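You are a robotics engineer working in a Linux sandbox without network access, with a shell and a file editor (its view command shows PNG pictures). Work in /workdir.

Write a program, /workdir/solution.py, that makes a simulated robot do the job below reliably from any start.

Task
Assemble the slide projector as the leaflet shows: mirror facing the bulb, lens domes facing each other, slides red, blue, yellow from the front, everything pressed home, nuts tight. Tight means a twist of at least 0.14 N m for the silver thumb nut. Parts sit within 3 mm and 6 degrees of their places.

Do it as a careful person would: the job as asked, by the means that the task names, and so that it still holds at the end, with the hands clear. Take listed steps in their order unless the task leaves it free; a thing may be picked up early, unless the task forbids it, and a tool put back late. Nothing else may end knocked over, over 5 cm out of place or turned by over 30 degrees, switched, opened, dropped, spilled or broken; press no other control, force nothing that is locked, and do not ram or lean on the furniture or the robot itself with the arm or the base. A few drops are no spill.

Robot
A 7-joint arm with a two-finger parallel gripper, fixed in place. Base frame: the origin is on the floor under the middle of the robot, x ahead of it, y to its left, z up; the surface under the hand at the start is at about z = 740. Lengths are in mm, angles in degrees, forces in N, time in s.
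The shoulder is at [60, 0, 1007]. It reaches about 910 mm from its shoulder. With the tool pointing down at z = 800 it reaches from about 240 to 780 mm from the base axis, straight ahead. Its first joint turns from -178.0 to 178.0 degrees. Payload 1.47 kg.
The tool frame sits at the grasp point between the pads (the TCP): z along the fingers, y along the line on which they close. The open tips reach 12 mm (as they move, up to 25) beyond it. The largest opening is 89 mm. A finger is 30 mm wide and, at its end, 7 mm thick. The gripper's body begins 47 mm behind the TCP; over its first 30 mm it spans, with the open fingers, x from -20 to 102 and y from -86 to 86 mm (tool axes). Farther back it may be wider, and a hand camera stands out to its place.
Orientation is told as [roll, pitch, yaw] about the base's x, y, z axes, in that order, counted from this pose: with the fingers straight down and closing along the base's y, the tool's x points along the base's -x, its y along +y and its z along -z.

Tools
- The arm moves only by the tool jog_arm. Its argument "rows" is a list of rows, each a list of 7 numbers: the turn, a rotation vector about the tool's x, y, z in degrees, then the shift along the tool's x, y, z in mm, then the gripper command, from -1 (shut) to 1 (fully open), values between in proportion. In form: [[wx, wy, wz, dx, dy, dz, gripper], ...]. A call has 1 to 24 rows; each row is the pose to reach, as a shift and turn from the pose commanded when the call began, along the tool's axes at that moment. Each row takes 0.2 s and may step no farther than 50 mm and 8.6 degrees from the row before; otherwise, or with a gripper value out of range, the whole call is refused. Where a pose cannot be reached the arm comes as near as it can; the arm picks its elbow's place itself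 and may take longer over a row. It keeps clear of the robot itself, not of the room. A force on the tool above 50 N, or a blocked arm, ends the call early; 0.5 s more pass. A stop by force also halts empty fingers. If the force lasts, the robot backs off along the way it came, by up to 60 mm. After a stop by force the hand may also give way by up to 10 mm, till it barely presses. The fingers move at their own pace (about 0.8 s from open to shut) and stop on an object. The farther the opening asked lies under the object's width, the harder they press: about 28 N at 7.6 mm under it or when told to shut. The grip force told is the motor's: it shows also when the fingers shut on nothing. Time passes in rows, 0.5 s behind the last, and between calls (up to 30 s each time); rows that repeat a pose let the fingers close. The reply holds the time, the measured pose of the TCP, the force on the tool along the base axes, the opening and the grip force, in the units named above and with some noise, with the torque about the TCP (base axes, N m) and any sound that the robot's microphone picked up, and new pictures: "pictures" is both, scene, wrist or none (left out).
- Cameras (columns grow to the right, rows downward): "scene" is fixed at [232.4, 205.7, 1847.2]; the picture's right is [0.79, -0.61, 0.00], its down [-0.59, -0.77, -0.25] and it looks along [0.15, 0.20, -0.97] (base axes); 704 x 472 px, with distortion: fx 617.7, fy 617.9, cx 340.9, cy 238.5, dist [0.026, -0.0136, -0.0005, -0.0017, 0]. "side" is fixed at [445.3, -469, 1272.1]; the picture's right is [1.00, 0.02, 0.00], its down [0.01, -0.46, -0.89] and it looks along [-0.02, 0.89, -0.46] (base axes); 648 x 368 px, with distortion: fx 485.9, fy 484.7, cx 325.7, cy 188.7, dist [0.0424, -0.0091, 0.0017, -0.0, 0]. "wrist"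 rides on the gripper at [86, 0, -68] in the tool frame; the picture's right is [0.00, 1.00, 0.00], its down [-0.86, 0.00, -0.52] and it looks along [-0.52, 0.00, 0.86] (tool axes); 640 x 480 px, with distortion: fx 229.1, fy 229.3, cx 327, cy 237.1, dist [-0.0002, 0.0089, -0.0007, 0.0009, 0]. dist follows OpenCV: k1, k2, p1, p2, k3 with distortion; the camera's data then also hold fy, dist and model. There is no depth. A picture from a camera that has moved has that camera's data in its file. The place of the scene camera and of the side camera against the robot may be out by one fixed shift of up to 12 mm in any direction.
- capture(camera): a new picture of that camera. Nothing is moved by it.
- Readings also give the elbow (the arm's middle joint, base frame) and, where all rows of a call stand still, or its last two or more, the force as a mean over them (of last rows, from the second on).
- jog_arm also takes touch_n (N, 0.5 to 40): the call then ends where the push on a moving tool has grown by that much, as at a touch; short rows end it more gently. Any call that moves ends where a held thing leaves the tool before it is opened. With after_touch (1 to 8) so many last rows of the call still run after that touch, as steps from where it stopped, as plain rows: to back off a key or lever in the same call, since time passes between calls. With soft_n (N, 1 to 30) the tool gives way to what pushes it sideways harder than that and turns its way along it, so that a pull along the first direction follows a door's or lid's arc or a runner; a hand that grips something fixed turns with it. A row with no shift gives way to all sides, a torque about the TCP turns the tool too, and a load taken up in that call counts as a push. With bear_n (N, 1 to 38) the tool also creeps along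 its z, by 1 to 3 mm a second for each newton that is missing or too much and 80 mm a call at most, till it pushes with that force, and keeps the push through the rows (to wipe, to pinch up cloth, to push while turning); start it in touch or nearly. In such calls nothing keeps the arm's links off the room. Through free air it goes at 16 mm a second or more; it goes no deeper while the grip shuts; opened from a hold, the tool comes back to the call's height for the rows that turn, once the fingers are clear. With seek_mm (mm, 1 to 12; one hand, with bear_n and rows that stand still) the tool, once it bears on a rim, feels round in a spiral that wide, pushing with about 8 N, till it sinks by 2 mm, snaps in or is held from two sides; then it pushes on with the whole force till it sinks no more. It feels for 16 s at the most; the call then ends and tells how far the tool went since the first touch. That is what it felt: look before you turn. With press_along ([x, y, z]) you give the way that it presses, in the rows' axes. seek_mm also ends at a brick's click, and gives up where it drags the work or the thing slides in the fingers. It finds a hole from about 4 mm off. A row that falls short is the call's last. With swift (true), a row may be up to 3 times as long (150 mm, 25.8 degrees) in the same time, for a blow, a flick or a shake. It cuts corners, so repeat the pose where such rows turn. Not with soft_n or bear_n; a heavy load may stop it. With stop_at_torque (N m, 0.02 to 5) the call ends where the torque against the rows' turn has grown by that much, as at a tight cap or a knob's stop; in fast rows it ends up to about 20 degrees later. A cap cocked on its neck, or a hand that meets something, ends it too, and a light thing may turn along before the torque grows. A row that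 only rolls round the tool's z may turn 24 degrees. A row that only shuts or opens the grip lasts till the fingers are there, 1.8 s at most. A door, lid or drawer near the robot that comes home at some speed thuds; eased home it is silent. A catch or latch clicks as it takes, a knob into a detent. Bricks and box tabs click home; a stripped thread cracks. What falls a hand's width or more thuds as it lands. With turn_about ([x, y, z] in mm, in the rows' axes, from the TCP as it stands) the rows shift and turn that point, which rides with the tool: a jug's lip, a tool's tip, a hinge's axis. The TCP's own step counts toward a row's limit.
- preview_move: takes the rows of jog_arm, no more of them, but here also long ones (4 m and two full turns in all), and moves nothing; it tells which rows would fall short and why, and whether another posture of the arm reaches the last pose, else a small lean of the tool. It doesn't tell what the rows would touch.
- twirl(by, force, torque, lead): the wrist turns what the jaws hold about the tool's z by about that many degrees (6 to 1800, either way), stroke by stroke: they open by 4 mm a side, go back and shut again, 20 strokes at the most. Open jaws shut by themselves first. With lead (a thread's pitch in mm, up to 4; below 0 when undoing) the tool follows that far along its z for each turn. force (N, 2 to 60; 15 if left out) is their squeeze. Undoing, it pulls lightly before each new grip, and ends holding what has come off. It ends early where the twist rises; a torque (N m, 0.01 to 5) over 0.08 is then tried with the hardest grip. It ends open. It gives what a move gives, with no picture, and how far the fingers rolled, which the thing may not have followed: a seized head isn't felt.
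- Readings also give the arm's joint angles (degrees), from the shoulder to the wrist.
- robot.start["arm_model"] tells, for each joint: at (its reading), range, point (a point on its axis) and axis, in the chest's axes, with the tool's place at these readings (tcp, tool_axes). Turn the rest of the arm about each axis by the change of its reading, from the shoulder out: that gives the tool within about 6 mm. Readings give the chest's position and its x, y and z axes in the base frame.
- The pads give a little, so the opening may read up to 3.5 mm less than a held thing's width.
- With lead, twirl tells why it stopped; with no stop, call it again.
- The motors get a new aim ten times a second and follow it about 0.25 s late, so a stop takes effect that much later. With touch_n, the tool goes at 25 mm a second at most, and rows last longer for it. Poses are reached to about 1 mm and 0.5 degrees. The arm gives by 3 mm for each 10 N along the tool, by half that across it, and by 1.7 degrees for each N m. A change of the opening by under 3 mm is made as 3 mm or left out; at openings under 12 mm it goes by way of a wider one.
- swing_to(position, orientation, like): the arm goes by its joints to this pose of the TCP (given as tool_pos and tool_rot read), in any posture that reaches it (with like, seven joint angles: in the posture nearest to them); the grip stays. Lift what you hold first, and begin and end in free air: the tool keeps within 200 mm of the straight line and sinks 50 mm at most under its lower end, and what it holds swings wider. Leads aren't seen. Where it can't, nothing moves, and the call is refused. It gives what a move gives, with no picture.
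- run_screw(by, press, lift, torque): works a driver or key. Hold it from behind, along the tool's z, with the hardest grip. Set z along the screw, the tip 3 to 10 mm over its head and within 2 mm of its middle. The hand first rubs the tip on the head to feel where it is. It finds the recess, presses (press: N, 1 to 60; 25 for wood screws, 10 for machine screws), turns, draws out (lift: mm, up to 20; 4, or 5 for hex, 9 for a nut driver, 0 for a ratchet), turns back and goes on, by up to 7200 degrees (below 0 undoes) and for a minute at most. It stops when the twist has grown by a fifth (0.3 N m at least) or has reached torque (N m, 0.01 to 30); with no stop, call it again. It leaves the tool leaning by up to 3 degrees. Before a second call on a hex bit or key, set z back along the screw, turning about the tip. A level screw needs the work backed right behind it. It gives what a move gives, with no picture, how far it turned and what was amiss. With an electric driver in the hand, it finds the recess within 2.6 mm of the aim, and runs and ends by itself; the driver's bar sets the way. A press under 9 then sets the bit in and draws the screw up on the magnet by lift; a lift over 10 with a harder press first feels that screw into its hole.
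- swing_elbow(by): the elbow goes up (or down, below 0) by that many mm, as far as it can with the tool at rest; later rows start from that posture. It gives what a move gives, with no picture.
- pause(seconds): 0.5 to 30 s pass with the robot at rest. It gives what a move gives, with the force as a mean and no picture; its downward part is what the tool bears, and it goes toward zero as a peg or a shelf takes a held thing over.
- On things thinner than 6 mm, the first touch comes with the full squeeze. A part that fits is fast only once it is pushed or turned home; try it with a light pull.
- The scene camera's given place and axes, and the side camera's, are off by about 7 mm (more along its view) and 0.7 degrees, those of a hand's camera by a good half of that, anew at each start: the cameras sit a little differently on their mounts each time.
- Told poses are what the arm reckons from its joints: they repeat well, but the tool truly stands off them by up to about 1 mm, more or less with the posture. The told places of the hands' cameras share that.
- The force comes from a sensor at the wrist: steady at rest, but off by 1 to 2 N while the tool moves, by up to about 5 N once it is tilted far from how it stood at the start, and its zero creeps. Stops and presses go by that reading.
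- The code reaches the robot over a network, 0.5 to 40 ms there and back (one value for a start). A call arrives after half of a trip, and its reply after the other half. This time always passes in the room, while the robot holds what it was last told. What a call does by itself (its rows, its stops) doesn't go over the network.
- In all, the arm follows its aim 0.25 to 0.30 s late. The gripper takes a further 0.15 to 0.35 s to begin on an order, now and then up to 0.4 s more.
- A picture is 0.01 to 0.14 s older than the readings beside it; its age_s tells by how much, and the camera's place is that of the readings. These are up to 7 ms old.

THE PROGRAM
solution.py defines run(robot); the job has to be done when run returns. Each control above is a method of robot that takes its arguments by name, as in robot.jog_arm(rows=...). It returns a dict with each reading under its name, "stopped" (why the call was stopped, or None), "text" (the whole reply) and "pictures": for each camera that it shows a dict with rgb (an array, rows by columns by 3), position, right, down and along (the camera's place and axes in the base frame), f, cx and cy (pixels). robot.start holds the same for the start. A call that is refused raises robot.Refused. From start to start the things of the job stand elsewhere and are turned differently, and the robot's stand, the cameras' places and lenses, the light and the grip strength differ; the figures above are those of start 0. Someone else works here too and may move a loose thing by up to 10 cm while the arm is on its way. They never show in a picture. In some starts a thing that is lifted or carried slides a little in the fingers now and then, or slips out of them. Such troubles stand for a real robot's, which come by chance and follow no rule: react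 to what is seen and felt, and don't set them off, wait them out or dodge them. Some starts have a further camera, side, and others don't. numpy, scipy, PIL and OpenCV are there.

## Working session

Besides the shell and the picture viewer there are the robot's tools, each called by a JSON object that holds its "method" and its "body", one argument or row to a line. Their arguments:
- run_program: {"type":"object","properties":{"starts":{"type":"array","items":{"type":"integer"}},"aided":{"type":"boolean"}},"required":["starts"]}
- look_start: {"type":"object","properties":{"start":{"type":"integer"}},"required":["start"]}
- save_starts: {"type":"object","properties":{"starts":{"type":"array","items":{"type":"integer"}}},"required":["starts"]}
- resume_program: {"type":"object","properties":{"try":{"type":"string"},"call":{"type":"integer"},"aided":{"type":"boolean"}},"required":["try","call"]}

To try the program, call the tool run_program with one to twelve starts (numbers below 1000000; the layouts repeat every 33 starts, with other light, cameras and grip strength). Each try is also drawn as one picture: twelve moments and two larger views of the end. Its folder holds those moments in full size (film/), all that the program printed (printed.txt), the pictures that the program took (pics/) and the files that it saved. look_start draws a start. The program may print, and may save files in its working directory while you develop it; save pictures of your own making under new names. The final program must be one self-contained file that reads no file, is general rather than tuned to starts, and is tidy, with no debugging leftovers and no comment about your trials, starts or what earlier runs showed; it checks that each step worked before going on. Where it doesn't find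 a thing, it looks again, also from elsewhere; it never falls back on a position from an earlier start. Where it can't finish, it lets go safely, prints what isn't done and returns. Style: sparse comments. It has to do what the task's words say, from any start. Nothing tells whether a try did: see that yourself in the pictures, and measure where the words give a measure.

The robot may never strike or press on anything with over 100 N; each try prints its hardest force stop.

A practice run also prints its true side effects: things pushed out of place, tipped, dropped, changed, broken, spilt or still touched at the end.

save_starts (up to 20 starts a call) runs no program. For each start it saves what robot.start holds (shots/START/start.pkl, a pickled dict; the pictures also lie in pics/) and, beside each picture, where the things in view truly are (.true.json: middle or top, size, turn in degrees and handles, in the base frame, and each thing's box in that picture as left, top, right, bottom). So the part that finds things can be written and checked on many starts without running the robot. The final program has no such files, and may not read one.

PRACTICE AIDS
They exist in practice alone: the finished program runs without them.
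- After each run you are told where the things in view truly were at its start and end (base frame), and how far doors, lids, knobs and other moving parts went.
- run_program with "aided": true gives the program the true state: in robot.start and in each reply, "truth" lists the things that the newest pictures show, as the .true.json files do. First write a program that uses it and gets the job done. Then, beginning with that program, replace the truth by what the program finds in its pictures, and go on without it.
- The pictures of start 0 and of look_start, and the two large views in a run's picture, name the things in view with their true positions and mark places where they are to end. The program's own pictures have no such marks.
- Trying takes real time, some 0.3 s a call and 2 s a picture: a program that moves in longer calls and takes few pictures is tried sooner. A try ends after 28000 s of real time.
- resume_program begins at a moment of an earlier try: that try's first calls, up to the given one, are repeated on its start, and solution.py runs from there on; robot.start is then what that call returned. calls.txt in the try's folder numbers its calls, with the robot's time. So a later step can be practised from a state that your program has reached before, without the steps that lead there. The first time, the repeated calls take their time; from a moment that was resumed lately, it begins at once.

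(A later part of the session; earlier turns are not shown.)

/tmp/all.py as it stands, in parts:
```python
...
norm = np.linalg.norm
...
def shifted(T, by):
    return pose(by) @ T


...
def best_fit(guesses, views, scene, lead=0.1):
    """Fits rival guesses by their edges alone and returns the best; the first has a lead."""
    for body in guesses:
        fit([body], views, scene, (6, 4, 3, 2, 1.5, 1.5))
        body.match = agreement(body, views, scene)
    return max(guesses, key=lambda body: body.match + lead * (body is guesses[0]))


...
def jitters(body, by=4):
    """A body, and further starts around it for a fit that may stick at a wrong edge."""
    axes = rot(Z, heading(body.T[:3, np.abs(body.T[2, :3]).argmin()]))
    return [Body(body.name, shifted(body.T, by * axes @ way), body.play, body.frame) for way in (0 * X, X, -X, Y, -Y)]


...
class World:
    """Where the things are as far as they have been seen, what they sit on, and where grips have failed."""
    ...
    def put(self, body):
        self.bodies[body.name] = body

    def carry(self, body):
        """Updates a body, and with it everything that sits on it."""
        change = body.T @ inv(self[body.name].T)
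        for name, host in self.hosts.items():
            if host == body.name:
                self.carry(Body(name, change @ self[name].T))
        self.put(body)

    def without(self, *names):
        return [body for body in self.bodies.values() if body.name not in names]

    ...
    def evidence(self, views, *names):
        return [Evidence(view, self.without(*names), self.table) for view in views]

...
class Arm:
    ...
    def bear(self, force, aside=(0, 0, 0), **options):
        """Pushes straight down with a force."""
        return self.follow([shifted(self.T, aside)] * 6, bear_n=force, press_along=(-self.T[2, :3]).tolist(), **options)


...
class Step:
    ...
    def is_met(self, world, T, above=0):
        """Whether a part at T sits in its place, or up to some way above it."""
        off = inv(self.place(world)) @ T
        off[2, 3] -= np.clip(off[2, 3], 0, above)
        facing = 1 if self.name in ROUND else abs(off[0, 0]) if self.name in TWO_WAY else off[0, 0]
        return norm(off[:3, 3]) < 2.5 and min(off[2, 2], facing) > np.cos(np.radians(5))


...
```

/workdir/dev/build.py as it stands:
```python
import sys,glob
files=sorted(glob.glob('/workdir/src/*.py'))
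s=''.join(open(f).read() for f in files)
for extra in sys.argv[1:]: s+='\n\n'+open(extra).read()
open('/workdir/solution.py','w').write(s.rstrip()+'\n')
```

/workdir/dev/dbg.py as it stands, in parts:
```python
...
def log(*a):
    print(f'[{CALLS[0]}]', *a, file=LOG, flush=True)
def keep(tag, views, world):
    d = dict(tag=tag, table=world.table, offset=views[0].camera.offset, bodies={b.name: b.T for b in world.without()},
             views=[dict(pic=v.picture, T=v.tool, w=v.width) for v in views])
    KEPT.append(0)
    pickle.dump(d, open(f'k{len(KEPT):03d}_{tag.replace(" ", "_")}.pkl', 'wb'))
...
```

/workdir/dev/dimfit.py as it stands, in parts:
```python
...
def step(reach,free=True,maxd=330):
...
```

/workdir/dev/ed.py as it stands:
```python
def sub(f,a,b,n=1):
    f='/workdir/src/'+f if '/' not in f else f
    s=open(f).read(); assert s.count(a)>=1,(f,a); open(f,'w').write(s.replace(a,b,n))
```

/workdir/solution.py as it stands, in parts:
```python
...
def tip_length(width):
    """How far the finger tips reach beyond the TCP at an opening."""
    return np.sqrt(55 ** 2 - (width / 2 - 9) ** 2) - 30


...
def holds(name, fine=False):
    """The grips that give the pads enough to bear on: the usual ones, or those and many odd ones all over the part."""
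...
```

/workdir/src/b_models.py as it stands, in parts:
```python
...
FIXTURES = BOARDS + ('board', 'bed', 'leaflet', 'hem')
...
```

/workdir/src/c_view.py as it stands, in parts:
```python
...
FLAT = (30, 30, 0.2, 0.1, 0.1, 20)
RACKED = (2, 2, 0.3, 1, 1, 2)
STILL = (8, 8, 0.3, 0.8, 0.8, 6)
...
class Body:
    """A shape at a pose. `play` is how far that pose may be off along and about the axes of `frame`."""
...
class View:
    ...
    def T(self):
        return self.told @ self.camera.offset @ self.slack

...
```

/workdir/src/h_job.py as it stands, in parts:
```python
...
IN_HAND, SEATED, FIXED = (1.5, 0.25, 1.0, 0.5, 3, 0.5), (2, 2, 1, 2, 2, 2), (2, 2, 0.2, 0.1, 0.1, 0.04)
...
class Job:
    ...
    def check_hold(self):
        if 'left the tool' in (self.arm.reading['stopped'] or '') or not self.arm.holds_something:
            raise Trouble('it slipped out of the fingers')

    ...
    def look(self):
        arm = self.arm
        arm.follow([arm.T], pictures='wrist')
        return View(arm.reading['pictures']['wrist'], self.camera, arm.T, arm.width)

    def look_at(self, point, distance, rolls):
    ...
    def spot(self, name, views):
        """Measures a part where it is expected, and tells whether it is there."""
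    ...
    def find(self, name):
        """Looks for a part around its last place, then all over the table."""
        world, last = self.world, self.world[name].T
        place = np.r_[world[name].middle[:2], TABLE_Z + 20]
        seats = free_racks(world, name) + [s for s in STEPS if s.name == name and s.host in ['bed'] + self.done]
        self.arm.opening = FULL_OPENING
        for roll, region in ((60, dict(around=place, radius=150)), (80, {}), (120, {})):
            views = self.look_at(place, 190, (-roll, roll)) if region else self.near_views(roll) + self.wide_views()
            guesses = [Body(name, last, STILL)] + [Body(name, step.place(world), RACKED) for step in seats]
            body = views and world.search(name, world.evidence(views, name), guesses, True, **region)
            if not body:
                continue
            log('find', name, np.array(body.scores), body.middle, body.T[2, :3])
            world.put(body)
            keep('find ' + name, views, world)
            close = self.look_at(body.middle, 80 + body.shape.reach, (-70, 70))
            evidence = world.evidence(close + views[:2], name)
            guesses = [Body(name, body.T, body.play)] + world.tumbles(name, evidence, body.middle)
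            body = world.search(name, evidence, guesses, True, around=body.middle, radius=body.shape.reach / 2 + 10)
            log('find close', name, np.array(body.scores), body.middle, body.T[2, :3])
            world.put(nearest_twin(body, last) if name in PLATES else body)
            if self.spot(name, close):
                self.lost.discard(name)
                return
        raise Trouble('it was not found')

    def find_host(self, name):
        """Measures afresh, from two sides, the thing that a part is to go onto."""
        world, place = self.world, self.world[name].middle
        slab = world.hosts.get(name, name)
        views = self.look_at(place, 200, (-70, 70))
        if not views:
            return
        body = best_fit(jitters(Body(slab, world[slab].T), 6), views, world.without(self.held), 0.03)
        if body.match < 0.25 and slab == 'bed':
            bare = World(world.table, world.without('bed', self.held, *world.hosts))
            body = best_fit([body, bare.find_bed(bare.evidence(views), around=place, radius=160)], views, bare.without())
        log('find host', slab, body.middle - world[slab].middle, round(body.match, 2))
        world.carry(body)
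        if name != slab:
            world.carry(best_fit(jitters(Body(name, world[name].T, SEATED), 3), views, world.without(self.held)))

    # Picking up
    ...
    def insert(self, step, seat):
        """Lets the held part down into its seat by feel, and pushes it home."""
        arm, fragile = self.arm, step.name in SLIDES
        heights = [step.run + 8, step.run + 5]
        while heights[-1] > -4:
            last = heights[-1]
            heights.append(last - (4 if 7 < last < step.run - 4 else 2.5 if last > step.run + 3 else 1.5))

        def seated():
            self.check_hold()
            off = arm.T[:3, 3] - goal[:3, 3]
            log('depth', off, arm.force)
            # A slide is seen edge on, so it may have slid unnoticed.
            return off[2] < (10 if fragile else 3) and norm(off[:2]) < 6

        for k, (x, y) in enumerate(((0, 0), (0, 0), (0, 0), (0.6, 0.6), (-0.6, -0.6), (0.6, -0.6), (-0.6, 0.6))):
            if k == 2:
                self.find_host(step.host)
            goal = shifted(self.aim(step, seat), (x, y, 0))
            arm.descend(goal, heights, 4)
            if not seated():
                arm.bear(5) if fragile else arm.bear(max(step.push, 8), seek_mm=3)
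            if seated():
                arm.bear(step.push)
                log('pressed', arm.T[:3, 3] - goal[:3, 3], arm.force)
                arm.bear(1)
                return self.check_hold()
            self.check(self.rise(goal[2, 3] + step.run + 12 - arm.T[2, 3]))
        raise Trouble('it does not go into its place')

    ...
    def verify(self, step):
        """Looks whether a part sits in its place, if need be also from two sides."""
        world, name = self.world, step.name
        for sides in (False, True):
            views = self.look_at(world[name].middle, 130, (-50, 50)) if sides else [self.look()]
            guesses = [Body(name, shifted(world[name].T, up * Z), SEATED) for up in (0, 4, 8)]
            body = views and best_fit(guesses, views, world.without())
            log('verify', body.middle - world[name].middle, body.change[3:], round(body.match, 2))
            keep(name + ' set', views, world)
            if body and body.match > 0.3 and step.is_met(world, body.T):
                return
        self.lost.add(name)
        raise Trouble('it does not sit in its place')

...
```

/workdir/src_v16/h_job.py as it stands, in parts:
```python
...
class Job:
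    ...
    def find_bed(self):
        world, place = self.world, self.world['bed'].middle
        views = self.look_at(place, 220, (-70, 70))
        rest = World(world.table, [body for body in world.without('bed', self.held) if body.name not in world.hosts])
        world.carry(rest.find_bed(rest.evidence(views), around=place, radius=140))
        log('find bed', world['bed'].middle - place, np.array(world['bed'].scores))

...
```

```bash
cd /workdir && python3 - <<'EOF'
import sys; sys.path.insert(0,'dev')
from ed import sub
H='src/h_job.py'
sub(H,'''        def seated():
            self.check_hold()
            off = arm.T[:3, 3] - goal[:3, 3]
            log('depth', off, arm.force)
            # A slide is seen edge on, so it may have slid unnoticed.
            return off[2] < (10 if fragile else 3) and norm(off[:2]) < 6
''','''        def seated():
            self.check_hold()
            off = arm.T[:3, 3] - goal[:3, 3]
            log('depth', off, arm.force)
            # A small part, or a slide seen edge on, may have slid down in the fingers unnoticed.
            slack = 10 if fragile else 7 if touched - arm.T[2, 3] > step.run - 1.5 else 3
            return off[2] < slack and norm(off[:2]) < 6
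''')
sub(H,'''            if not seated():
                arm.bear(5) if fragile else arm.bear(max(step.push, 8), seek_mm=3)
''','''            touched = arm.T[2, 3]
            if not seated():
                arm.bear(5 if fragile else 8)
            if not seated() and not fragile:
                arm.bear(max(step.push, 8), seek_mm=3)
''')
sub(H,'''    def find_host(self, name):
        """Measures afresh, from two sides, the thing that a part is to go onto."""
        world, place = self.world, self.world[name].middle
        slab = world.hosts.get(name, name)
        views = self.look_at(place, 200, (-70, 70))
        if not views:
            return
        body = best_fit(jitters(Body(slab, world[slab].T), 6), views, world.without(self.held), 0.03)
        if body.match < 0.25 and slab == 'bed':
            bare = World(world.table, world.without('bed', self.held, *world.hosts))
            body = best_fit([body, bare.find_bed(bare.evidence(views), around=place, radius=160)], views, bare.without())
        log('find host', slab, body.middle - world[slab].middle, round(body.match, 2))
        world.carry(body)
        if name != slab:
            world.carry(best_fit(jitters(Body(name, world[name].T, SEATED), 3), views, world.without(self.held)))
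''','''    def remeasure(self, name, views, *guesses):
        """Follows a host, with all that sits on it, to where the views show it. Tells whether they do."""
        world = self.world
        near = jitters(Body(name, world[name].T, FLAT if name in FIXTURES else SEATED), 5)
        body = views and best_fit(near + list(guesses), views, world.without(self.held, *self.lost), 0.03)
        log('remeasure', name, body and body.middle - world[name].middle, body and round(body.match, 2))
        if body and body.match > 0.22:
            world.carry(body)
            return True
        return False

    def find_host(self, name):
        """Looks afresh, from two sides, for the thing that a part is to go onto."""
        world, place = self.world, self.world[name].middle
        slab = world.hosts.get(name, name)
        views = self.look_at(place, 200, (-70, 70))
        if not self.remeasure(slab, views) and views and slab == 'bed':
            bare = World(world.table, world.without('bed', self.held, *world.hosts))
            self.remeasure(slab, views, bare.find_bed(bare.evidence(views), around=place, radius=160))
        if name != slab:
            self.remeasure(name, views)
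''')
sub(H,'''            guesses = [Body(name, last, STILL)] + [Body(name, step.place(world), RACKED) for step in seats]
''','''            for slab in world.slabs:
                if not region or norm(slab.middle - place) < slab.shape.reach + 30:
                    self.remeasure(slab.name, views)
            guesses = [Body(name, last, STILL)] + [Body(name, step.place(world), RACKED) for step in seats]
''')
sub(H,'''            if self.spot(name, close):
''','''            in_seat = body.match > 0.3 and any(step.is_met(world, world[name].T) for step in seats)
            if self.spot(name, close) or in_seat:
''')
sub(H,'''            views = self.look_at(world[name].middle, 130, (-50, 50)) if sides else [self.look()]
            guesses = [Body(name, shifted(world[name].T, up * Z), SEATED) for up in (0, 4, 8)]
''','''            if sides:
                self.find_host(step.host)
                world.put(Body(name, step.place(world)))
            views = self.look_at(world[name].middle, 130, (-50, 50)) if sides else [self.look()]
            guesses = [Body(name, shifted(world[name].T, up * Z), SEATED) for up in (0, 4, 8)]
''')
sub(H,"log('verify', body.middle - world[name].middle, body.change[3:], round(body.match, 2))","log('verify', body and body.middle - world[name].middle, body and body.change[3:], body and round(body.match, 2))")
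sub('dev/dbg.py',"def keep(tag, views, world):\n","def keep(tag, views, world):\n    if not views: return\n")
EOF
sed -n 50,210p src/c_view.py
```

```text
def to_lab(rgb):
    lab = cv2.cvtColor(np.clip(rgb / 255, 0, 1).astype(np.float32).reshape(-1, 1, 3), cv2.COLOR_RGB2Lab)
    return lab.reshape(rgb.shape) * np.float32([1, 1.3, 1.3])


def sample(image, uv):
    flat = uv.reshape(-1, 2)
    padded = np.zeros((len(flat) // 256 + 1, 256, 2), np.float32)
    padded.reshape(-1, 2)[:len(flat)] = flat
    values = cv2.remap(image, padded, None, cv2.INTER_LINEAR, borderMode=cv2.BORDER_REPLICATE)
    return values.reshape(-1, *image.shape[2:])[:len(flat)].reshape(uv.shape[:-1] + image.shape[2:])


class Camera:
    """What is learnt about a camera: its offset from the told place, and the light it sees."""

    def __init__(self):
        self.offset, self.light = np.eye(4), np.ones(3)


class View:
    def __init__(self, picture, camera, tool=None, width=0):
        self.rgb, self.camera, self.tool, self.width = picture['rgb'], camera, tool, width
        self.picture = picture  # DEV
        axes = np.array([picture['right'], picture['down'], picture['along']]).T
        self.told = pose(picture['position'], orthonormal(axes))
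        self.slack = np.eye(4)
        self.focal = np.array([picture['f'], picture.get('fy', picture['f'])])
        self.centre = np.array([picture['cx'], picture['cy']])
        self.dist = np.array(picture.get('dist', np.zeros(5)), float)

    @property
    def T(self):
        return self.told @ self.camera.offset @ self.slack

    @property
    def eye(self):
        return self.T[:3, 3]

    @cached_property
    def lab(self):
        return cv2.GaussianBlur(to_lab(self.rgb), (0, 0), 0.6)

    def project(self, points):
        local = apply(inv(self.T), points)
        depth = np.maximum(local[..., 2], 1)
        x, y = np.clip(local[..., 0] / depth, -3, 3), np.clip(local[..., 1] / depth, -3, 3)
        k1, k2, p1, p2 = self.dist[:4]
        r2 = x * x + y * y
        scale = 1 + r2 * (k1 + r2 * k2) + 2 * (p1 * y + p2 * x)
        return np.stack([x * scale + p2 * r2, y * scale + p1 * r2], -1) * self.focal + self.centre, depth

    def rays(self, uv):
        flat = ((np.asarray(uv, float) - self.centre) / self.focal).reshape(-1, 1, 2)
        xy = cv2.undistortPoints(flat, np.eye(3), self.dist)[:, 0]
        return np.c_[xy, np.ones(len(xy))] @ self.T[:3, :3].T

    def on_plane(self, uv, z):
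        rays = self.rays(uv)
        return self.eye + rays * ((z - self.eye[2]) / np.minimum(rays[:, 2], -1e-3))[:, None]

    @cached_property
    def clear(self):
        """1 where the picture is not covered by the hand."""
        h, w = self.rgb.shape[:2]
        mask = np.zeros((h, w), np.uint8)
        if self.tool is not None:
            for centre, half, *_ in finger_solids(self.width):
                uv = self.project(apply(self.tool, centre + CUBE * half))[0]
                cv2.fillConvexPoly(mask, cv2.convexHull(np.int32(np.round(uv))), 1)
            mask = cv2.dilate(mask, np.ones((7, 7), np.uint8))
            mask[int(0.79 * h):] = 1
        mask[:4] = mask[-4:] = mask[:, :4] = mask[:, -4:] = 1
        return np.float32(1 - mask)

    def shows(self, body):
        return sample(self.clear, self.project(apply(body.T, body.shape.patches[0][:60]))[0]).mean() > 0.25

    def trace(self, targets, bodies, floor=TABLE_Z):
        """Casts rays at the targets: share of the way to the first hit, its material and shade."""
        rays = targets - self.eye
        t = np.where(rays[:, 2] < 0, (floor - 0.5 - self.eye[2]) / np.minimum(rays[:, 2], -1e-6), 1e6)
        material, up = np.full(len(rays), MATERIAL['table']), np.ones(len(rays))
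        directions = unit(rays)
        for body in bodies:
            to_body = body.middle - self.eye
            along = directions @ to_body
            near = np.flatnonzero(to_body @ to_body - along * np.abs(along) < body.shape.reach ** 2)
            if len(near):
                hit, m, normal = body.shape.cast(apply(inv(body.T), self.eye), rays[near] @ body.T[:3, :3])
                first = hit < t[near]
                i = near[first]
                t[i], material[i], up[i] = hit[first], m[first], normal[first] @ body.T[2, :3]
        return t, material, 0.68 + 0.32 * np.clip(up, -0.5, 1)


class Outline:
    """The edges of a body that show in a view, with the colours due on either side."""

    def __init__(self, body, view, others):
        self.body, self.view = body, view
        P, tangent, out, owner = body.shape.edges(apply(inv(body.T), view.eye))
        R, scene = body.T[:3, :3], [body] + [b for b in others if b.name != body.name]
        world = apply(body.T, P)
        uv, depth = view.project(world)
        across = np.cross(tangent @ R.T, unit(world - view.eye))
        keep = np.flatnonzero((sample(view.clear, uv) > 0.99) & (depth > 25) & (norm(across, axis=1) > 0.2))
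        keep = keep[view.trace(world[keep] + 0.05 * out[keep] @ R.T, scene, TABLE_Z - 4)[0] > 1 - 1.0 / depth[keep]]
        self.points, self.tangent, self.owner = P[keep], tangent[keep], owner[keep]
        step = unit(across[keep]) * (depth[keep] / view.focal[0])[:, None]
        self.sides, colours = [], []
        for side in (-1, 1):
            _, material, shade = view.trace(world[keep] + side * 1.2 * step, scene)
            self.sides.append(material)
            colours.append(COLOURS[material] * shade[:, None])
        self.step = step @ R
        self.change = to_lab(colours[1]) - to_lab(colours[0]) if len(keep) else np.zeros((0, 3))

    def locate(self):
        """Image places of the edge points, and the normals there."""
        view, T = self.view, self.body.T
        uv, _ = view.project(apply(T, self.points))
        along = unit(view.project(apply(T, self.points + 0.3 * self.tangent))[0] - uv)
        normal = along[:, ::-1] * (1, -1)
        side = ((view.project(apply(T, self.points + self.step))[0] - uv) * normal).sum(1)
        return uv, normal * np.where(side < 0, -1, 1)[:, None]

    def slopes(self, normal):
        """How the edge points move along their normals with the camera, the body and the view."""
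        view, frame = self.view, self.body.frame
        world = apply(self.body.T, self.points)
        local = apply(inv(view.T), world)
        across = normal * view.focal / local[:, 2:]
        by_point = np.c_[across, -(across * local[:, :2]).sum(1) / local[:, 2]]
        by_camera = -np.c_[by_point, np.radians(np.cross(local, by_point))]
        by_point = by_point @ view.T[:3, :3].T @ frame[:3, :3]
        by_turn = np.radians(np.cross(apply(inv(frame), world) - self.body.change[:3], by_point))
        return np.c_[by_camera, by_point, by_turn, by_camera]

    def measure(self, reach):
        """For each edge point: normal, distance in pixels to the picture's edge, and weight."""
        uv, normal = self.locate()
        offsets = np.arange(-reach - 1.5, reach + 1.6, 0.5)
        line = uv[:, None] + offsets[:, None] * normal[:, None]
        aside = normal[:, None, ::-1] * (1, -1)
        profile = sum(sample(self.view.lab, line + k * aside) for k in (-1, 0, 1)) / 3
        slope = profile[:, 2:] - profile[:, :-2]
        size = norm(slope, axis=2)
        signed = np.einsum('nkc,nc->nk', slope, unit(self.change))
        distinct = (self.sides[0] != self.sides[1]) & (norm(self.change, axis=1) > 8)
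        response = np.where(distinct[:, None], size * np.clip(0.4 + signed / (size + 1e-6), 0, 1), 0.7 * size)
        mid, before, after = response[:, 1:-1], response[:, :-2], response[:, 2:]
        peaks = np.sqrt(mid) * ((mid >= before) & (mid > after)) * np.exp(-(offsets[2:-2] / reach) ** 2)
        n, k = np.arange(len(uv)), peaks.argmax(1)
        curve = np.minimum(before[n, k] + after[n, k] - 2 * mid[n, k], -1e-6)
        miss = offsets[2:-2][k] + np.clip(0.25 * (before[n, k] - after[n, k]) / curve, -0.25, 0.25)
        strength = mid[n, k] * (peaks[n, k] > 0)
        return normal, miss, strength ** 2 / (strength ** 2 + 9)
```

```bash
cd /workdir && python3 dev/build.py dev/dbg.py && python3 -c "import ast;ast.parse(open('solution.py').read())" && python3 dev/plantest.py 18 22 2>&1 | cut -c1-300; cat > /tmp/t5.py <<'EOF'
exec(open('/workdir/dev/base.py').read())
print([(round(h.T[2,3]-tip_length(21.6),1),round(h.cost,2)) for h in holds('nut 1') if h.T[2,2]<-0.999])
EOF
python3 /tmp/t5.py
```

```text
18 15s 
22 4s 
[(np.float64(4.0), np.float64(2.84)), (np.float64(1.0), np.float64(2.69)), (np.float64(-3.0), np.float64(2.5))]
```

{"method": "run_program", "body": {
  "starts": [43,18,22,23,25,27,28,29]
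}}

```text
start 43: the program ran to its end; ended at 948 s after 358 calls; force stops 0; side effects: none; picture: runs/021_start43/film.png
truly, at the start (base frame, mm): projector bed middle [483.0, 406.0, 788.0], turned 165.0 degrees; black-framed mirror middle [161.0, 607.0, 779.0], turned -36.0 degrees; condenser lens middle [123.0, 635.0, 779.0], turned -36.0 degrees; condenser lens middle [204.0, 575.0, 779.0], turned -36.0 degrees; green heat filter middle [241.0, 548.0, 779.0], turned -36.0 degrees; red lamp house middle [210.0, 765.0, 797.0], turned 135.0 degrees; cream slide carrier middle [675.0, 276.0, 770.0], turned -43.0 degrees; red glass slide middle [609.0, 153.0, 774.0], turned -43.0 degrees; blue glass slide middle [638.0, 126.0, 774.0], turned -43.0 degrees; yellow glass slide middle [579.0, 180.0, 774.0], turned -43.0 degrees; black lens barrel middle [853.0, 256.0, 770.0], turned 82.0 degrees; brass strap middle [707.0, 171.0, 761.0], turned -43.0 degrees; projector bulb middle [279.0, 520.0, 780.0], turned -36.0 degrees; black chimney cowl middle [313.0, 672.0, 759.0], turned -173.0 degrees; cream tilt knob middle [805.0, 111.0, 758.0], turned -148.0 degrees; silver thumb nut middle [681.0, 61.0, 755.0], turned 96.0 degrees
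truly, at the end (base frame, mm): projector bed middle [483.0, 406.0, 788.0], turned 165.0 degrees; black-framed mirror middle [617.0, 370.0, 796.0], turned 165.0 degrees; condenser lens middle [547.0, 388.0, 796.0], turned 165.0 degrees; condenser lens middle [499.0, 401.0, 796.0], turned -15.0 degrees; green heat filter middle [523.0, 395.0, 796.0], turned 165.0 degrees; red lamp house middle [557.0, 385.0, 808.0], turned 165.0 degrees; cream slide carrier middle [456.0, 413.0, 781.0], turned -15.0 degrees; red glass slide middle [471.0, 469.0, 802.0], turned -15.0 degrees; blue glass slide middle [457.0, 413.0, 802.0], turned -15.0 degrees; yellow glass slide middle [442.0, 357.0, 802.0], turned -15.0 degrees; black lens barrel middle [385.0, 432.0, 796.0], turned 165.0 degrees; brass strap middle [393.0, 431.0, 821.0], turned -15.0 degrees; projector bulb middle [584.0, 379.0, 798.0], turned -104.0 degrees; black chimney cowl middle [584.0, 378.0, 856.0], turned 144.0 degrees; cream tilt knob middle [361.0, 489.0, 773.0], turned -113.0 degrees; silver thumb nut middle [383.0, 394.0, 831.0], turned 45.0 degrees
The projector is assembled.

start 18: the program ran to its end; ended at 966 s after 365 calls; force stops 0; side effects: none; picture: runs/021_start18/film.png
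truly, at the start (base frame, mm): projector bed middle [356.0, 343.0, 788.0], turned 40.0 degrees; black-framed mirror middle [52.0, 500.0, 779.0], turned -51.0 degrees; condenser lens middle [22.0, 536.0, 779.0], turned -51.0 degrees; condenser lens middle [86.0, 459.0, 779.0], turned -51.0 degrees; green heat filter middle [115.0, 422.0, 779.0], turned -51.0 degrees; red lamp house middle [139.0, 688.0, 794.0], turned 142.0 degrees; cream slide carrier middle [653.0, 259.0, 761.0], turned 25.0 degrees; red glass slide middle [477.0, 39.0, 774.0], turned -37.0 degrees; blue glass slide middle [509.0, 15.0, 774.0], turned -37.0 degrees; yellow glass slide middle [445.0, 63.0, 774.0], turned -37.0 degrees; black lens barrel middle [662.0, 123.0, 774.0], turned -37.0 degrees; brass strap middle [573.0, 67.0, 761.0], turned -37.0 degrees; projector bulb middle [145.0, 386.0, 780.0], turned -51.0 degrees; black chimney cowl middle [194.0, 466.0, 759.0], turned 19.0 degrees; cream tilt knob middle [594.0, -98.0, 758.0], turned -58.0 degrees; silver thumb nut middle [558.0, -28.0, 755.0], turned -37.0 degrees
truly, at the end (base frame, mm): projector bed middle [356.0, 343.0, 788.0], turned 40.0 degrees; black-framed mirror middle [249.0, 254.0, 796.0], turned 40.0 degrees; condenser lens middle [305.0, 301.0, 796.0], turned 39.0 degrees; condenser lens middle [343.0, 333.0, 796.0], turned -140.0 degrees; green heat filter middle [325.0, 317.0, 796.0], turned -140.0 degrees; red lamp house middle [297.0, 294.0, 808.0], turned 40.0 degrees; cream slide carrier middle [377.0, 361.0, 781.0], turned 40.0 degrees; red glass slide middle [414.0, 317.0, 802.0], turned 40.0 degrees; blue glass slide middle [377.0, 361.0, 802.0], turned 40.0 degrees; yellow glass slide middle [341.0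, 406.0, 802.0], turned 40.0 degrees; black lens barrel middle [434.0, 408.0, 795.0], turned 40.0 degrees; brass strap middle [427.0, 403.0, 821.0], turned 40.0 degrees; projector bulb middle [276.0, 277.0, 798.0], turned -81.0 degrees; black chimney cowl middle [275.0, 276.0, 856.0], turned 2.0 degrees; cream tilt knob middle [495.0, 395.0, 773.0], turned -34.0 degrees; silver thumb nut middle [404.0, 432.0, 831.0], turned 21.0 degrees
The projector is assembled.

start 22: the program ran to its end; ended at 942 s after 361 calls; force stops 0; side effects: none; picture: runs/021_start22/film.png
truly, at the start (base frame, mm): projector bed middle [445.0, 395.0, 788.0], turned 29.0 degrees; black-framed mirror middle [81.0, 604.0, 779.0], turned -57.0 degrees; condenser lens middle [55.0, 643.0, 779.0], turned -57.0 degrees; condenser lens middle [110.0, 559.0, 779.0], turned -57.0 degrees; green heat filter middle [136.0, 520.0, 779.0], turned -57.0 degrees; red lamp house middle [237.0, 784.0, 794.0], turned 39.0 degrees; cream slide carrier middle [619.0, 274.0, 770.0], turned -49.0 degrees; red glass slide middle [539.0, 159.0, 774.0], turned -49.0 degrees; blue glass slide middle [565.0, 129.0, 774.0], turned -49.0 degrees; yellow glass slide middle [513.0, 189.0, 774.0], turned -49.0 degrees; black lens barrel middle [716.0, 257.0, 774.0], turned -180.0 degrees; brass strap middle [639.0, 166.0, 761.0], turned -49.0 degrees; projector bulb middle [162.0, 481.0, 780.0], turned -57.0 degrees; black chimney cowl middle [213.0, 494.0, 759.0], turned -153.0 degrees; cream tilt knob middle [774.0, 215.0, 758.0], turned -150.0 degrees; silver thumb nut middle [604.0, 76.0, 755.0], turned -49.0 degrees
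truly, at the end (base frame, mm): projector bed middle [445.0, 395.0, 788.0], turned 29.0 degrees; black-framed mirror middle [324.0, 328.0, 796.0], turned 29.0 degrees; condenser lens middle [387.0, 363.0, 796.0], turned 30.0 degrees; condenser lens middle [431.0, 387.0, 796.0], turned -151.0 degrees; green heat filter middle [409.0, 375.0, 796.0], turned -150.0 degrees; red lamp house middle [378.0, 359.0, 808.0], turned 29.0 degrees; cream slide carrier middle [469.0, 409.0, 781.0], turned 29.0 degrees; red glass slide middle [497.0, 359.0, 802.0], turned 29.0 degrees; blue glass slide middle [469.0, 409.0, 802.0], turned 30.0 degrees; yellow glass slide middle [441.0, 461.0, 802.0], turned 30.0 degrees; black lens barrel middle [533.0, 445.0, 796.0], turned 29.0 degrees; brass strap middle [526.0, 442.0, 821.0], turned 29.0 degrees; projector bulb middle [354.0, 345.0, 798.0], turned -90.0 degrees; black chimney cowl middle [354.0, 345.0, 856.0], turned -149.0 degrees; cream tilt knob middle [591.0, 421.0, 773.0], turned -137.0 degrees; silver thumb nut middle [509.0, 474.0, 831.0], turned -74.0 degrees
The projector is assembled.

start 23: the program ran to its end; ended at 999 s after 379 calls; force stops 0; side effects: none; picture: runs/021_start23/film.png
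truly, at the start (base frame, mm): projector bed middle [429.0, 324.0, 788.0], turned -153.0 degrees; black-framed mirror middle [35.0, 587.0, 779.0], turned -51.0 degrees; condenser lens middle [5.0, 623.0, 779.0], turned -51.0 degrees; condenser lens middle [69.0, 546.0, 779.0], turned -51.0 degrees; green heat filter middle [99.0, 510.0, 779.0], turned -51.0 degrees; red lamp house middle [121.0, 710.0, 797.0], turned 112.0 degrees; cream slide carrier middle [704.0, 282.0, 761.0], turned -123.0 degrees; red glass slide middle [502.0, 120.0, 774.0], turned -45.0 degrees; blue glass slide middle [530.0, 92.0, 774.0], turned -45.0 degrees; yellow glass slide middle [474.0, 148.0, 774.0], turned -45.0 degrees; black lens barrel middle [697.0, 177.0, 774.0], turned -46.0 degrees; brass strap middle [601.0, 134.0, 761.0], turned -45.0 degrees; projector bulb middle [129.0, 473.0, 780.0], turned -51.0 degrees; black chimney cowl middle [303.0, 625.0, 756.0], turned -145.0 degrees; cream tilt knob middle [618.0, 65.0, 758.0], turned 57.0 degrees; silver thumb nut middle [570.0, 29.0, 755.0], turned -2.0 degrees
truly, at the end (base frame, mm): projector bed middle [429.0, 323.0, 788.0], turned -153.0 degrees; black-framed mirror middle [553.0, 386.0, 796.0], turned -153.0 degrees; condenser lens middle [488.0, 353.0, 796.0], turned -153.0 degrees; condenser lens middle [443.0, 331.0, 796.0], turned 27.0 degrees; green heat filter middle [466.0, 342.0, 796.0], turned -153.0 degrees; red lamp house middle [497.0, 357.0, 808.0], turned -153.0 degrees; cream slide carrier middle [404.0, 311.0, 781.0], turned -153.0 degrees; red glass slide middle [378.0, 363.0, 802.0], turned 27.0 degrees; blue glass slide middle [404.0, 312.0, 802.0], turned 27.0 degrees; yellow glass slide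 middle [430.0, 260.0, 802.0], turned 27.0 degrees; black lens barrel middle [337.0, 277.0, 795.0], turned -153.0 degrees; brass strap middle [345.0, 282.0, 821.0], turned 27.0 degrees; projector bulb middle [522.0, 370.0, 798.0], turned -92.0 degrees; black chimney cowl middle [522.0, 370.0, 856.0], turned 149.0 degrees; cream tilt knob middle [282.0, 304.0, 773.0], turned 120.0 degrees; silver thumb nut middle [362.0, 248.0, 831.0], turned -39.0 degrees
The projector is assembled.

start 25: the program ran to its end; ended at 1341 s after 496 calls; force stops 0; side effects: none; picture: runs/021_start25/film.png
truly, at the start (base frame, mm): projector bed middle [373.0, 301.0, 788.0], turned 97.0 degrees; black-framed mirror middle [56.0, 494.0, 779.0], turned -46.0 degrees; condenser lens middle [23.0, 527.0, 779.0], turned -46.0 degrees; condenser lens middle [93.0, 456.0, 779.0], turned -46.0 degrees; green heat filter middle [126.0, 422.0, 779.0], turned -46.0 degrees; red lamp house middle [199.0, 683.0, 796.0], turned 74.0 degrees; cream slide carrier middle [608.0, 147.0, 770.0], turned 134.0 degrees; red glass slide middle [512.0, 57.0, 774.0], turned -47.0 degrees; blue glass slide middle [539.0, 27.0, 774.0], turned -47.0 degrees; yellow glass slide middle [485.0, 86.0, 774.0], turned -47.0 degrees; black lens barrel middle [710.0, 106.0, 774.0], turned -48.0 degrees; brass strap middle [612.0, 67.0, 761.0], turned -47.0 degrees; projector bulb middle [159.0, 389.0, 780.0], turned -46.0 degrees; black chimney cowl middle [323.0, 547.0, 757.0], turned -135.0 degrees; cream tilt knob middle [676.0, -56.0, 754.0], turned -131.0 degrees; silver thumb nut middle [577.0, -40.0, 755.0], turned 47.0 degrees
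truly, at the end (base frame, mm): projector bed middle [372.0, 300.0, 788.0], turned 97.0 degrees; black-framed mirror middle [391.0, 162.0, 796.0], turned 97.0 degrees; condenser lens middle [381.0, 235.0, 796.0], turned 97.0 degrees; condenser lens middle [374.0, 284.0, 796.0], turned -83.0 degrees; green heat filter middle [378.0, 260.0, 796.0], turned -83.0 degrees; red lamp house middle [383.0, 225.0, 808.0], turned 97.0 degrees; cream slide carrier middle [369.0, 328.0, 781.0], turned -83.0 degrees; red glass slide middle [426.0, 336.0, 802.0], turned -83.0 degrees; blue glass slide middle [369.0, 328.0, 802.0], turned -83.0 degrees; yellow glass slide middle [312.0, 321.0, 802.0], turned -83.0 degrees; black lens barrel middle [359.0, 401.0, 795.0], turned 97.0 degrees; brass strap middle [361.0, 393.0, 821.0], turned -83.0 degrees; projector bulb middle [386.0, 197.0, 797.0], turned -99.0 degrees; black chimney cowl middle [386.0, 197.0, 856.0], turned -150.0 degrees; cream tilt knob middle [403.0, 445.0, 773.0], turned -155.0 degrees; silver thumb nut middle [324.0, 389.0, 831.0], turned 177.0 degrees
The projector is assembled.

start 27: the program ran to its end; ended at 1006 s after 387 calls; force stops 0; side effects: none; picture: runs/021_start27/film.png
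truly, at the start (base frame, mm): projector bed middle [422.0, 448.0, 788.0], turned -135.0 degrees; black-framed mirror middle [55.0, 634.0, 779.0], turned -46.0 degrees; condenser lens middle [23.0, 668.0, 779.0], turned -46.0 degrees; condenser lens middle [92.0, 596.0, 779.0], turned -46.0 degrees; green heat filter middle [124.0, 562.0, 779.0], turned -46.0 degrees; red lamp house middle [184.0, 826.0, 795.0], turned 105.0 degrees; cream slide carrier middle [563.0, 301.0, 770.0], turned -43.0 degrees; red glass slide middle [498.0, 178.0, 774.0], turned -43.0 degrees; blue glass slide middle [527.0, 151.0, 774.0], turned -43.0 degrees; yellow glass slide middle [468.0, 205.0, 774.0], turned -43.0 degrees; black lens barrel middle [713.0, 348.0, 765.0], turned 148.0 degrees; brass strap middle [596.0, 196.0, 761.0], turned -43.0 degrees; projector bulb middle [156.0, 528.0, 780.0], turned -46.0 degrees; black chimney cowl middle [102.0, 683.0, 759.0], turned -112.0 degrees; cream tilt knob middle [750.0, 163.0, 754.0], turned -159.0 degrees; silver thumb nut middle [571.0, 103.0, 755.0], turned -43.0 degrees
truly, at the end (base frame, mm): projector bed middle [422.0, 448.0, 788.0], turned -135.0 degrees; black-framed mirror middle [521.0, 546.0, 796.0], turned -135.0 degrees; condenser lens middle [469.0, 495.0, 796.0], turned -135.0 degrees; condenser lens middle [433.0, 460.0, 796.0], turned 45.0 degrees; green heat filter middle [451.0, 477.0, 796.0], turned -135.0 degrees; red lamp house middle [475.0, 502.0, 808.0], turned -135.0 degrees; cream slide carrier middle [402.0, 429.0, 781.0], turned 45.0 degrees; red glass slide middle [360.0, 470.0, 802.0], turned 45.0 degrees; blue glass slide middle [402.0, 429.0, 802.0], turned 45.0 degrees; yellow glass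 slide middle [443.0, 389.0, 802.0], turned 45.0 degrees; black lens barrel middle [350.0, 377.0, 795.0], turned -135.0 degrees; brass strap middle [355.0, 383.0, 821.0], turned 45.0 degrees; projector bulb middle [496.0, 522.0, 798.0], turned -90.0 degrees; black chimney cowl middle [495.0, 522.0, 856.0], turned -112.0 degrees; cream tilt knob middle [288.0, 385.0, 773.0], turned -139.0 degrees; silver thumb nut middle [381.0, 356.0, 831.0], turned 18.0 degrees
The projector is assembled.

start 28: the program did not end by itself; ended at 36123 s after 47425 calls; force stops 0; side effects: none; picture: runs/021_start28/film.png
truly, at the start (base frame, mm): projector bed middle [446.0, 334.0, 788.0], turned 51.0 degrees; black-framed mirror middle [84.0, 532.0, 779.0], turned -41.0 degrees; condenser lens middle [48.0, 562.0, 779.0], turned -41.0 degrees; condenser lens middle [124.0, 497.0, 779.0], turned -41.0 degrees; green heat filter middle [160.0, 467.0, 779.0], turned -41.0 degrees; red lamp house middle [102.0, 656.0, 797.0], turned -30.0 degrees; cream slide carrier middle [584.0, 239.0, 770.0], turned -42.0 degrees; red glass slide middle [521.0, 114.0, 774.0], turned -42.0 degrees; blue glass slide middle [551.0, 88.0, 774.0], turned -42.0 degrees; yellow glass slide middle [491.0, 141.0, 774.0], turned -42.0 degrees; black lens barrel middle [702.0, 257.0, 770.0], turned 56.0 degrees; brass strap middle [619.0, 135.0, 761.0], turned -42.0 degrees; projector bulb middle [196.0, 436.0, 780.0], turned -41.0 degrees; black chimney cowl middle [285.0, 533.0, 759.0], turned 82.0 degrees; cream tilt knob middle [482.0, 59.0, 749.0], turned 13.0 degrees; silver thumb nut middle [578.0, 39.0, 755.0], turned 133.0 degrees
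truly, at the end (base frame, mm): projector bed middle [446.0, 334.0, 788.0], turned 51.0 degrees; black-framed mirror middle [358.0, 227.0, 796.0], turned 51.0 degrees; condenser lens middle [404.0, 283.0, 796.0], turned 51.0 degrees; condenser lens middle [436.0, 322.0, 796.0], turned -129.0 degrees; green heat filter middle [420.0, 302.0, 796.0], turned -129.0 degrees; red lamp house middle [397.0, 274.0, 808.0], turned 51.0 degrees; cream slide carrier middle [584.0, 239.0, 770.0], turned -42.0 degrees; red glass slide middle [521.0, 114.0, 774.0], turned -42.0 degrees; blue glass slide middle [551.0, 88.0, 774.0], turned -42.0 degrees; yellow glass slide middle [491.0, 141.0, 774.0], turned -42.0 degrees; black lens barrel middle [511.0, 413.0, 795.0], turned 50.0 degrees; brass strap middle [506.0, 406.0, 821.0], turned -130.0 degrees; projector bulb middle [380.0, 254.0, 798.0], turned -100.0 degrees; black chimney cowl middle [380.0, 253.0, 856.0], turned 66.0 degrees; cream tilt knob middle [573.0, 411.0, 773.0], turned -21.0 degrees; silver thumb nut middle [477.0, 430.0, 831.0], turned 149.0 degrees

start 29: the simulator could not run this start; take another
```

```bash
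cd /workdir; ls runs | tail -9; wc -l runs/021_start28/log.txt; sed -n '/== nut 2/,$p' runs/021_start28/log.txt | sed -E 's/ +/ /g' | cut -c1-260 | head -40; tail -3 runs/021_start28/log.txt | cut -c1-300; du -sh runs/021_start28
```

```text
020_start8
021_start18
021_start22
021_start23
021_start25
021_start27
021_start28
021_start29
021_start43
47355 runs/021_start28/log.txt
[264] == nut 2
[264] take nut 2 4.3 21.6 41.6 [1, 0]
[265] travel 17 [-0.47 1.37 0.12 -0.15 -0.22 0.08] [ 12. 29. -13. 103. 8. 48. 40.]
[266] spot nut 2 [-1.1 0.88 0.01 0. 0.1 -0.01] [0.73 0.51]
[270] down [-0.28 -0.1 -0.04 0.22 0.05 -0.03] [0.5 0.4 0.2]
[271] grip 21.6 22.0 25.6 [0.7 0.6 0.3] [-0.35 -0.18 -0.14 0.22 0.05 -0.03]
[273] travel 16 [-0.14 -0.08 0.59 -0.13 0.03 -0.14] [32. 32. 10. 89. -6. 60. 7.]
[274] in hand [ 0.51 -0. -0.36 0. -2.46 0. ] 0.52
[274] aim [ 0.2 -0.01 0. ] 0.27 211
[278] depth [-0.26 0.47 4.29] [ 0.1 -0.2 0.3]
[279] depth [-0.16 0.57 4.39] [-3.1 -2.6 7.5]
[280] >> stopped in row 6: it sank and bears again, or is held from two sides; the commanded pose is now the measured one ['the tool went since the first touch: [-1.0, -0.9, -5.0]']
[280] depth [-1.26 -0.53 -0.61] [-0.2 0. 1.3]
[281] pressed [-1.26 -0.53 -0.61] [-2.1 -1.3 5.1]
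[283] >> None ['fingers rolled: 1080.0', 'strokes: 7']
[283] twirl [0.9 0.6 1.1] 2.8999999999999995
[284] >> None ['out of reach, approached as far as the arm can: row 5 (row 5: joint 7 at its end (1 is at the shoulder); short by 2.0 mm and 8.0 degrees)']
[285] >> None ['out of reach, approached as far as the arm can: row 1 (row 1: joint 7 at its end (1 is at the shoulder); short by 0.0 mm and 8.0 degrees)']
[286] >> None ['out of reach, approached as far as the arm can: row 1 (row 1: joint 7 at its end (1 is at the shoulder); short by 0.0 mm and 8.0 degrees)']
[287] >> None ['out of reach, approached as far as the arm can: row 1 (row 1: joint 7 at its end (1 is at the shoulder); short by 0.0 mm and 8.0 degrees)']
[288] >> None ['out of reach, approached as far as the arm can: row 1 (row 1: joint 7 at its end (1 is at the shoulder); short by 0.0 mm and 8.0 degrees)']
[289] >> None ['out of reach, approached as far as the arm can: row 1 (row 1: joint 7 at its end (1 is at the shoulder); short by 0.0 mm and 8.0 degrees)']
[290] >> None ['out of reach, approached as far as the arm can: row 1 (row 1: joint 7 at its end (1 is at the shoulder); short by 0.0 mm and 8.0 degrees)']
[291] >> None ['out of reach, approached as far as the arm can: row 1 (row 1: joint 7 at its end (1 is at the shoulder); short by 0.0 mm and 8.0 degrees)']
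[292] >> None ['out of reach, approached as far as the arm can: row 1 (row 1: joint 7 at its end (1 is at the shoulder); short by 0.0 mm and 8.0 degrees)']
[293] >> None ['out of reach, approached as far as the arm can: row 1 (row 1: joint 7 at its end (1 is at the shoulder); short by 0.0 mm and 8.0 degrees)']
[294] >> None ['out of reach, approached as far as the arm can: row 1 (row 1: joint 7 at its end (1 is at the shoulder); short by 0.0 mm and 8.0 degrees)']
[295] >> None ['out of reach, approached as far as the arm can: row 1 (row 1: joint 7 at its end (1 is at the shoulder); short by 0.0 mm and 8.0 degrees)']
[296] >> None ['out of reach, approached as far as the arm can: row 1 (row 1: joint 7 at its end (1 is at the shoulder); short by 0.0 mm and 8.0 degrees)']
[297] >> None ['out of reach, approached as far as the arm can: row 1 (row 1: joint 7 at its end (1 is at the shoulder); short by 0.0 mm and 8.0 degrees)']
[298] >> None ['out of reach, approached as far as the arm can: row 1 (row 1: joint 7 at its end (1 is at the shoulder); short by 0.0 mm and 8.0 degrees)']
[299] >> None ['out of reach, approached as far as the arm can: row 1 (row 1: joint 7 at its end (1 is at the shoulder); short by 0.0 mm and 8.0 degrees)']
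[300] >> None ['out of reach, approached as far as the arm can: row 1 (row 1: joint 7 at its end (1 is at the shoulder); short by 0.0 mm and 8.0 degrees)']
[301] >> None ['out of reach, approached as far as the arm can: row 1 (row 1: joint 7 at its end (1 is at the shoulder); short by 0.0 mm and 8.0 degrees)']
[302] >> None ['out of reach, approached as far as the arm can: row 1 (row 1: joint 7 at its end (1 is at the shoulder); short by 0.0 mm and 8.0 degrees)']
[303] >> None ['out of reach, approached as far as the arm can: row 1 (row 1: joint 7 at its end (1 is at the shoulder); short by 0.0 mm and 8.0 degrees)']
[304] >> None ['out of reach, approached as far as the arm can: row 1 (row 1: joint 7 at its end (1 is at the shoulder); short by 0.0 mm and 8.0 degrees)']
[305] >> None ['out of reach, approached as far as the arm can: row 1 (row 1: joint 7 at its end (1 is at the shoulder); short by 0.0 mm and 8.0 degrees)']
[306] >> None ['out of reach, approached as far as the arm can: row 1 (row 1: joint 7 at its end (1 is at the shoulder); short by 0.0 mm and 8.0 degrees)']
[307] >> None ['out of reach, approached as far as the arm can: row 1 (row 1: joint 7 at its end (1 is at the shoulder); short by 0.0 mm and 8.0 degrees)']
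[47423]    >> None ['out of reach, approached as far as the arm can: row 1 (row 1: joint 7 at its end (1 is at the shoulder); short by 0.0 mm and 8.0 degrees)']
[47424]    >> None ['out of reach, approached as far as the arm can: row 1 (row 1: joint 7 at its end (1 is at the shoulder); short by 0.0 mm and 8.0 degrees)']
[47425]    >> None ['out of reach, approached as far as the arm can: row 1 (row 1: joint 7 at its end (1 is at the shoulder); short by 0.0 mm and 8.0 degrees)']
76M	runs/021_start28
```

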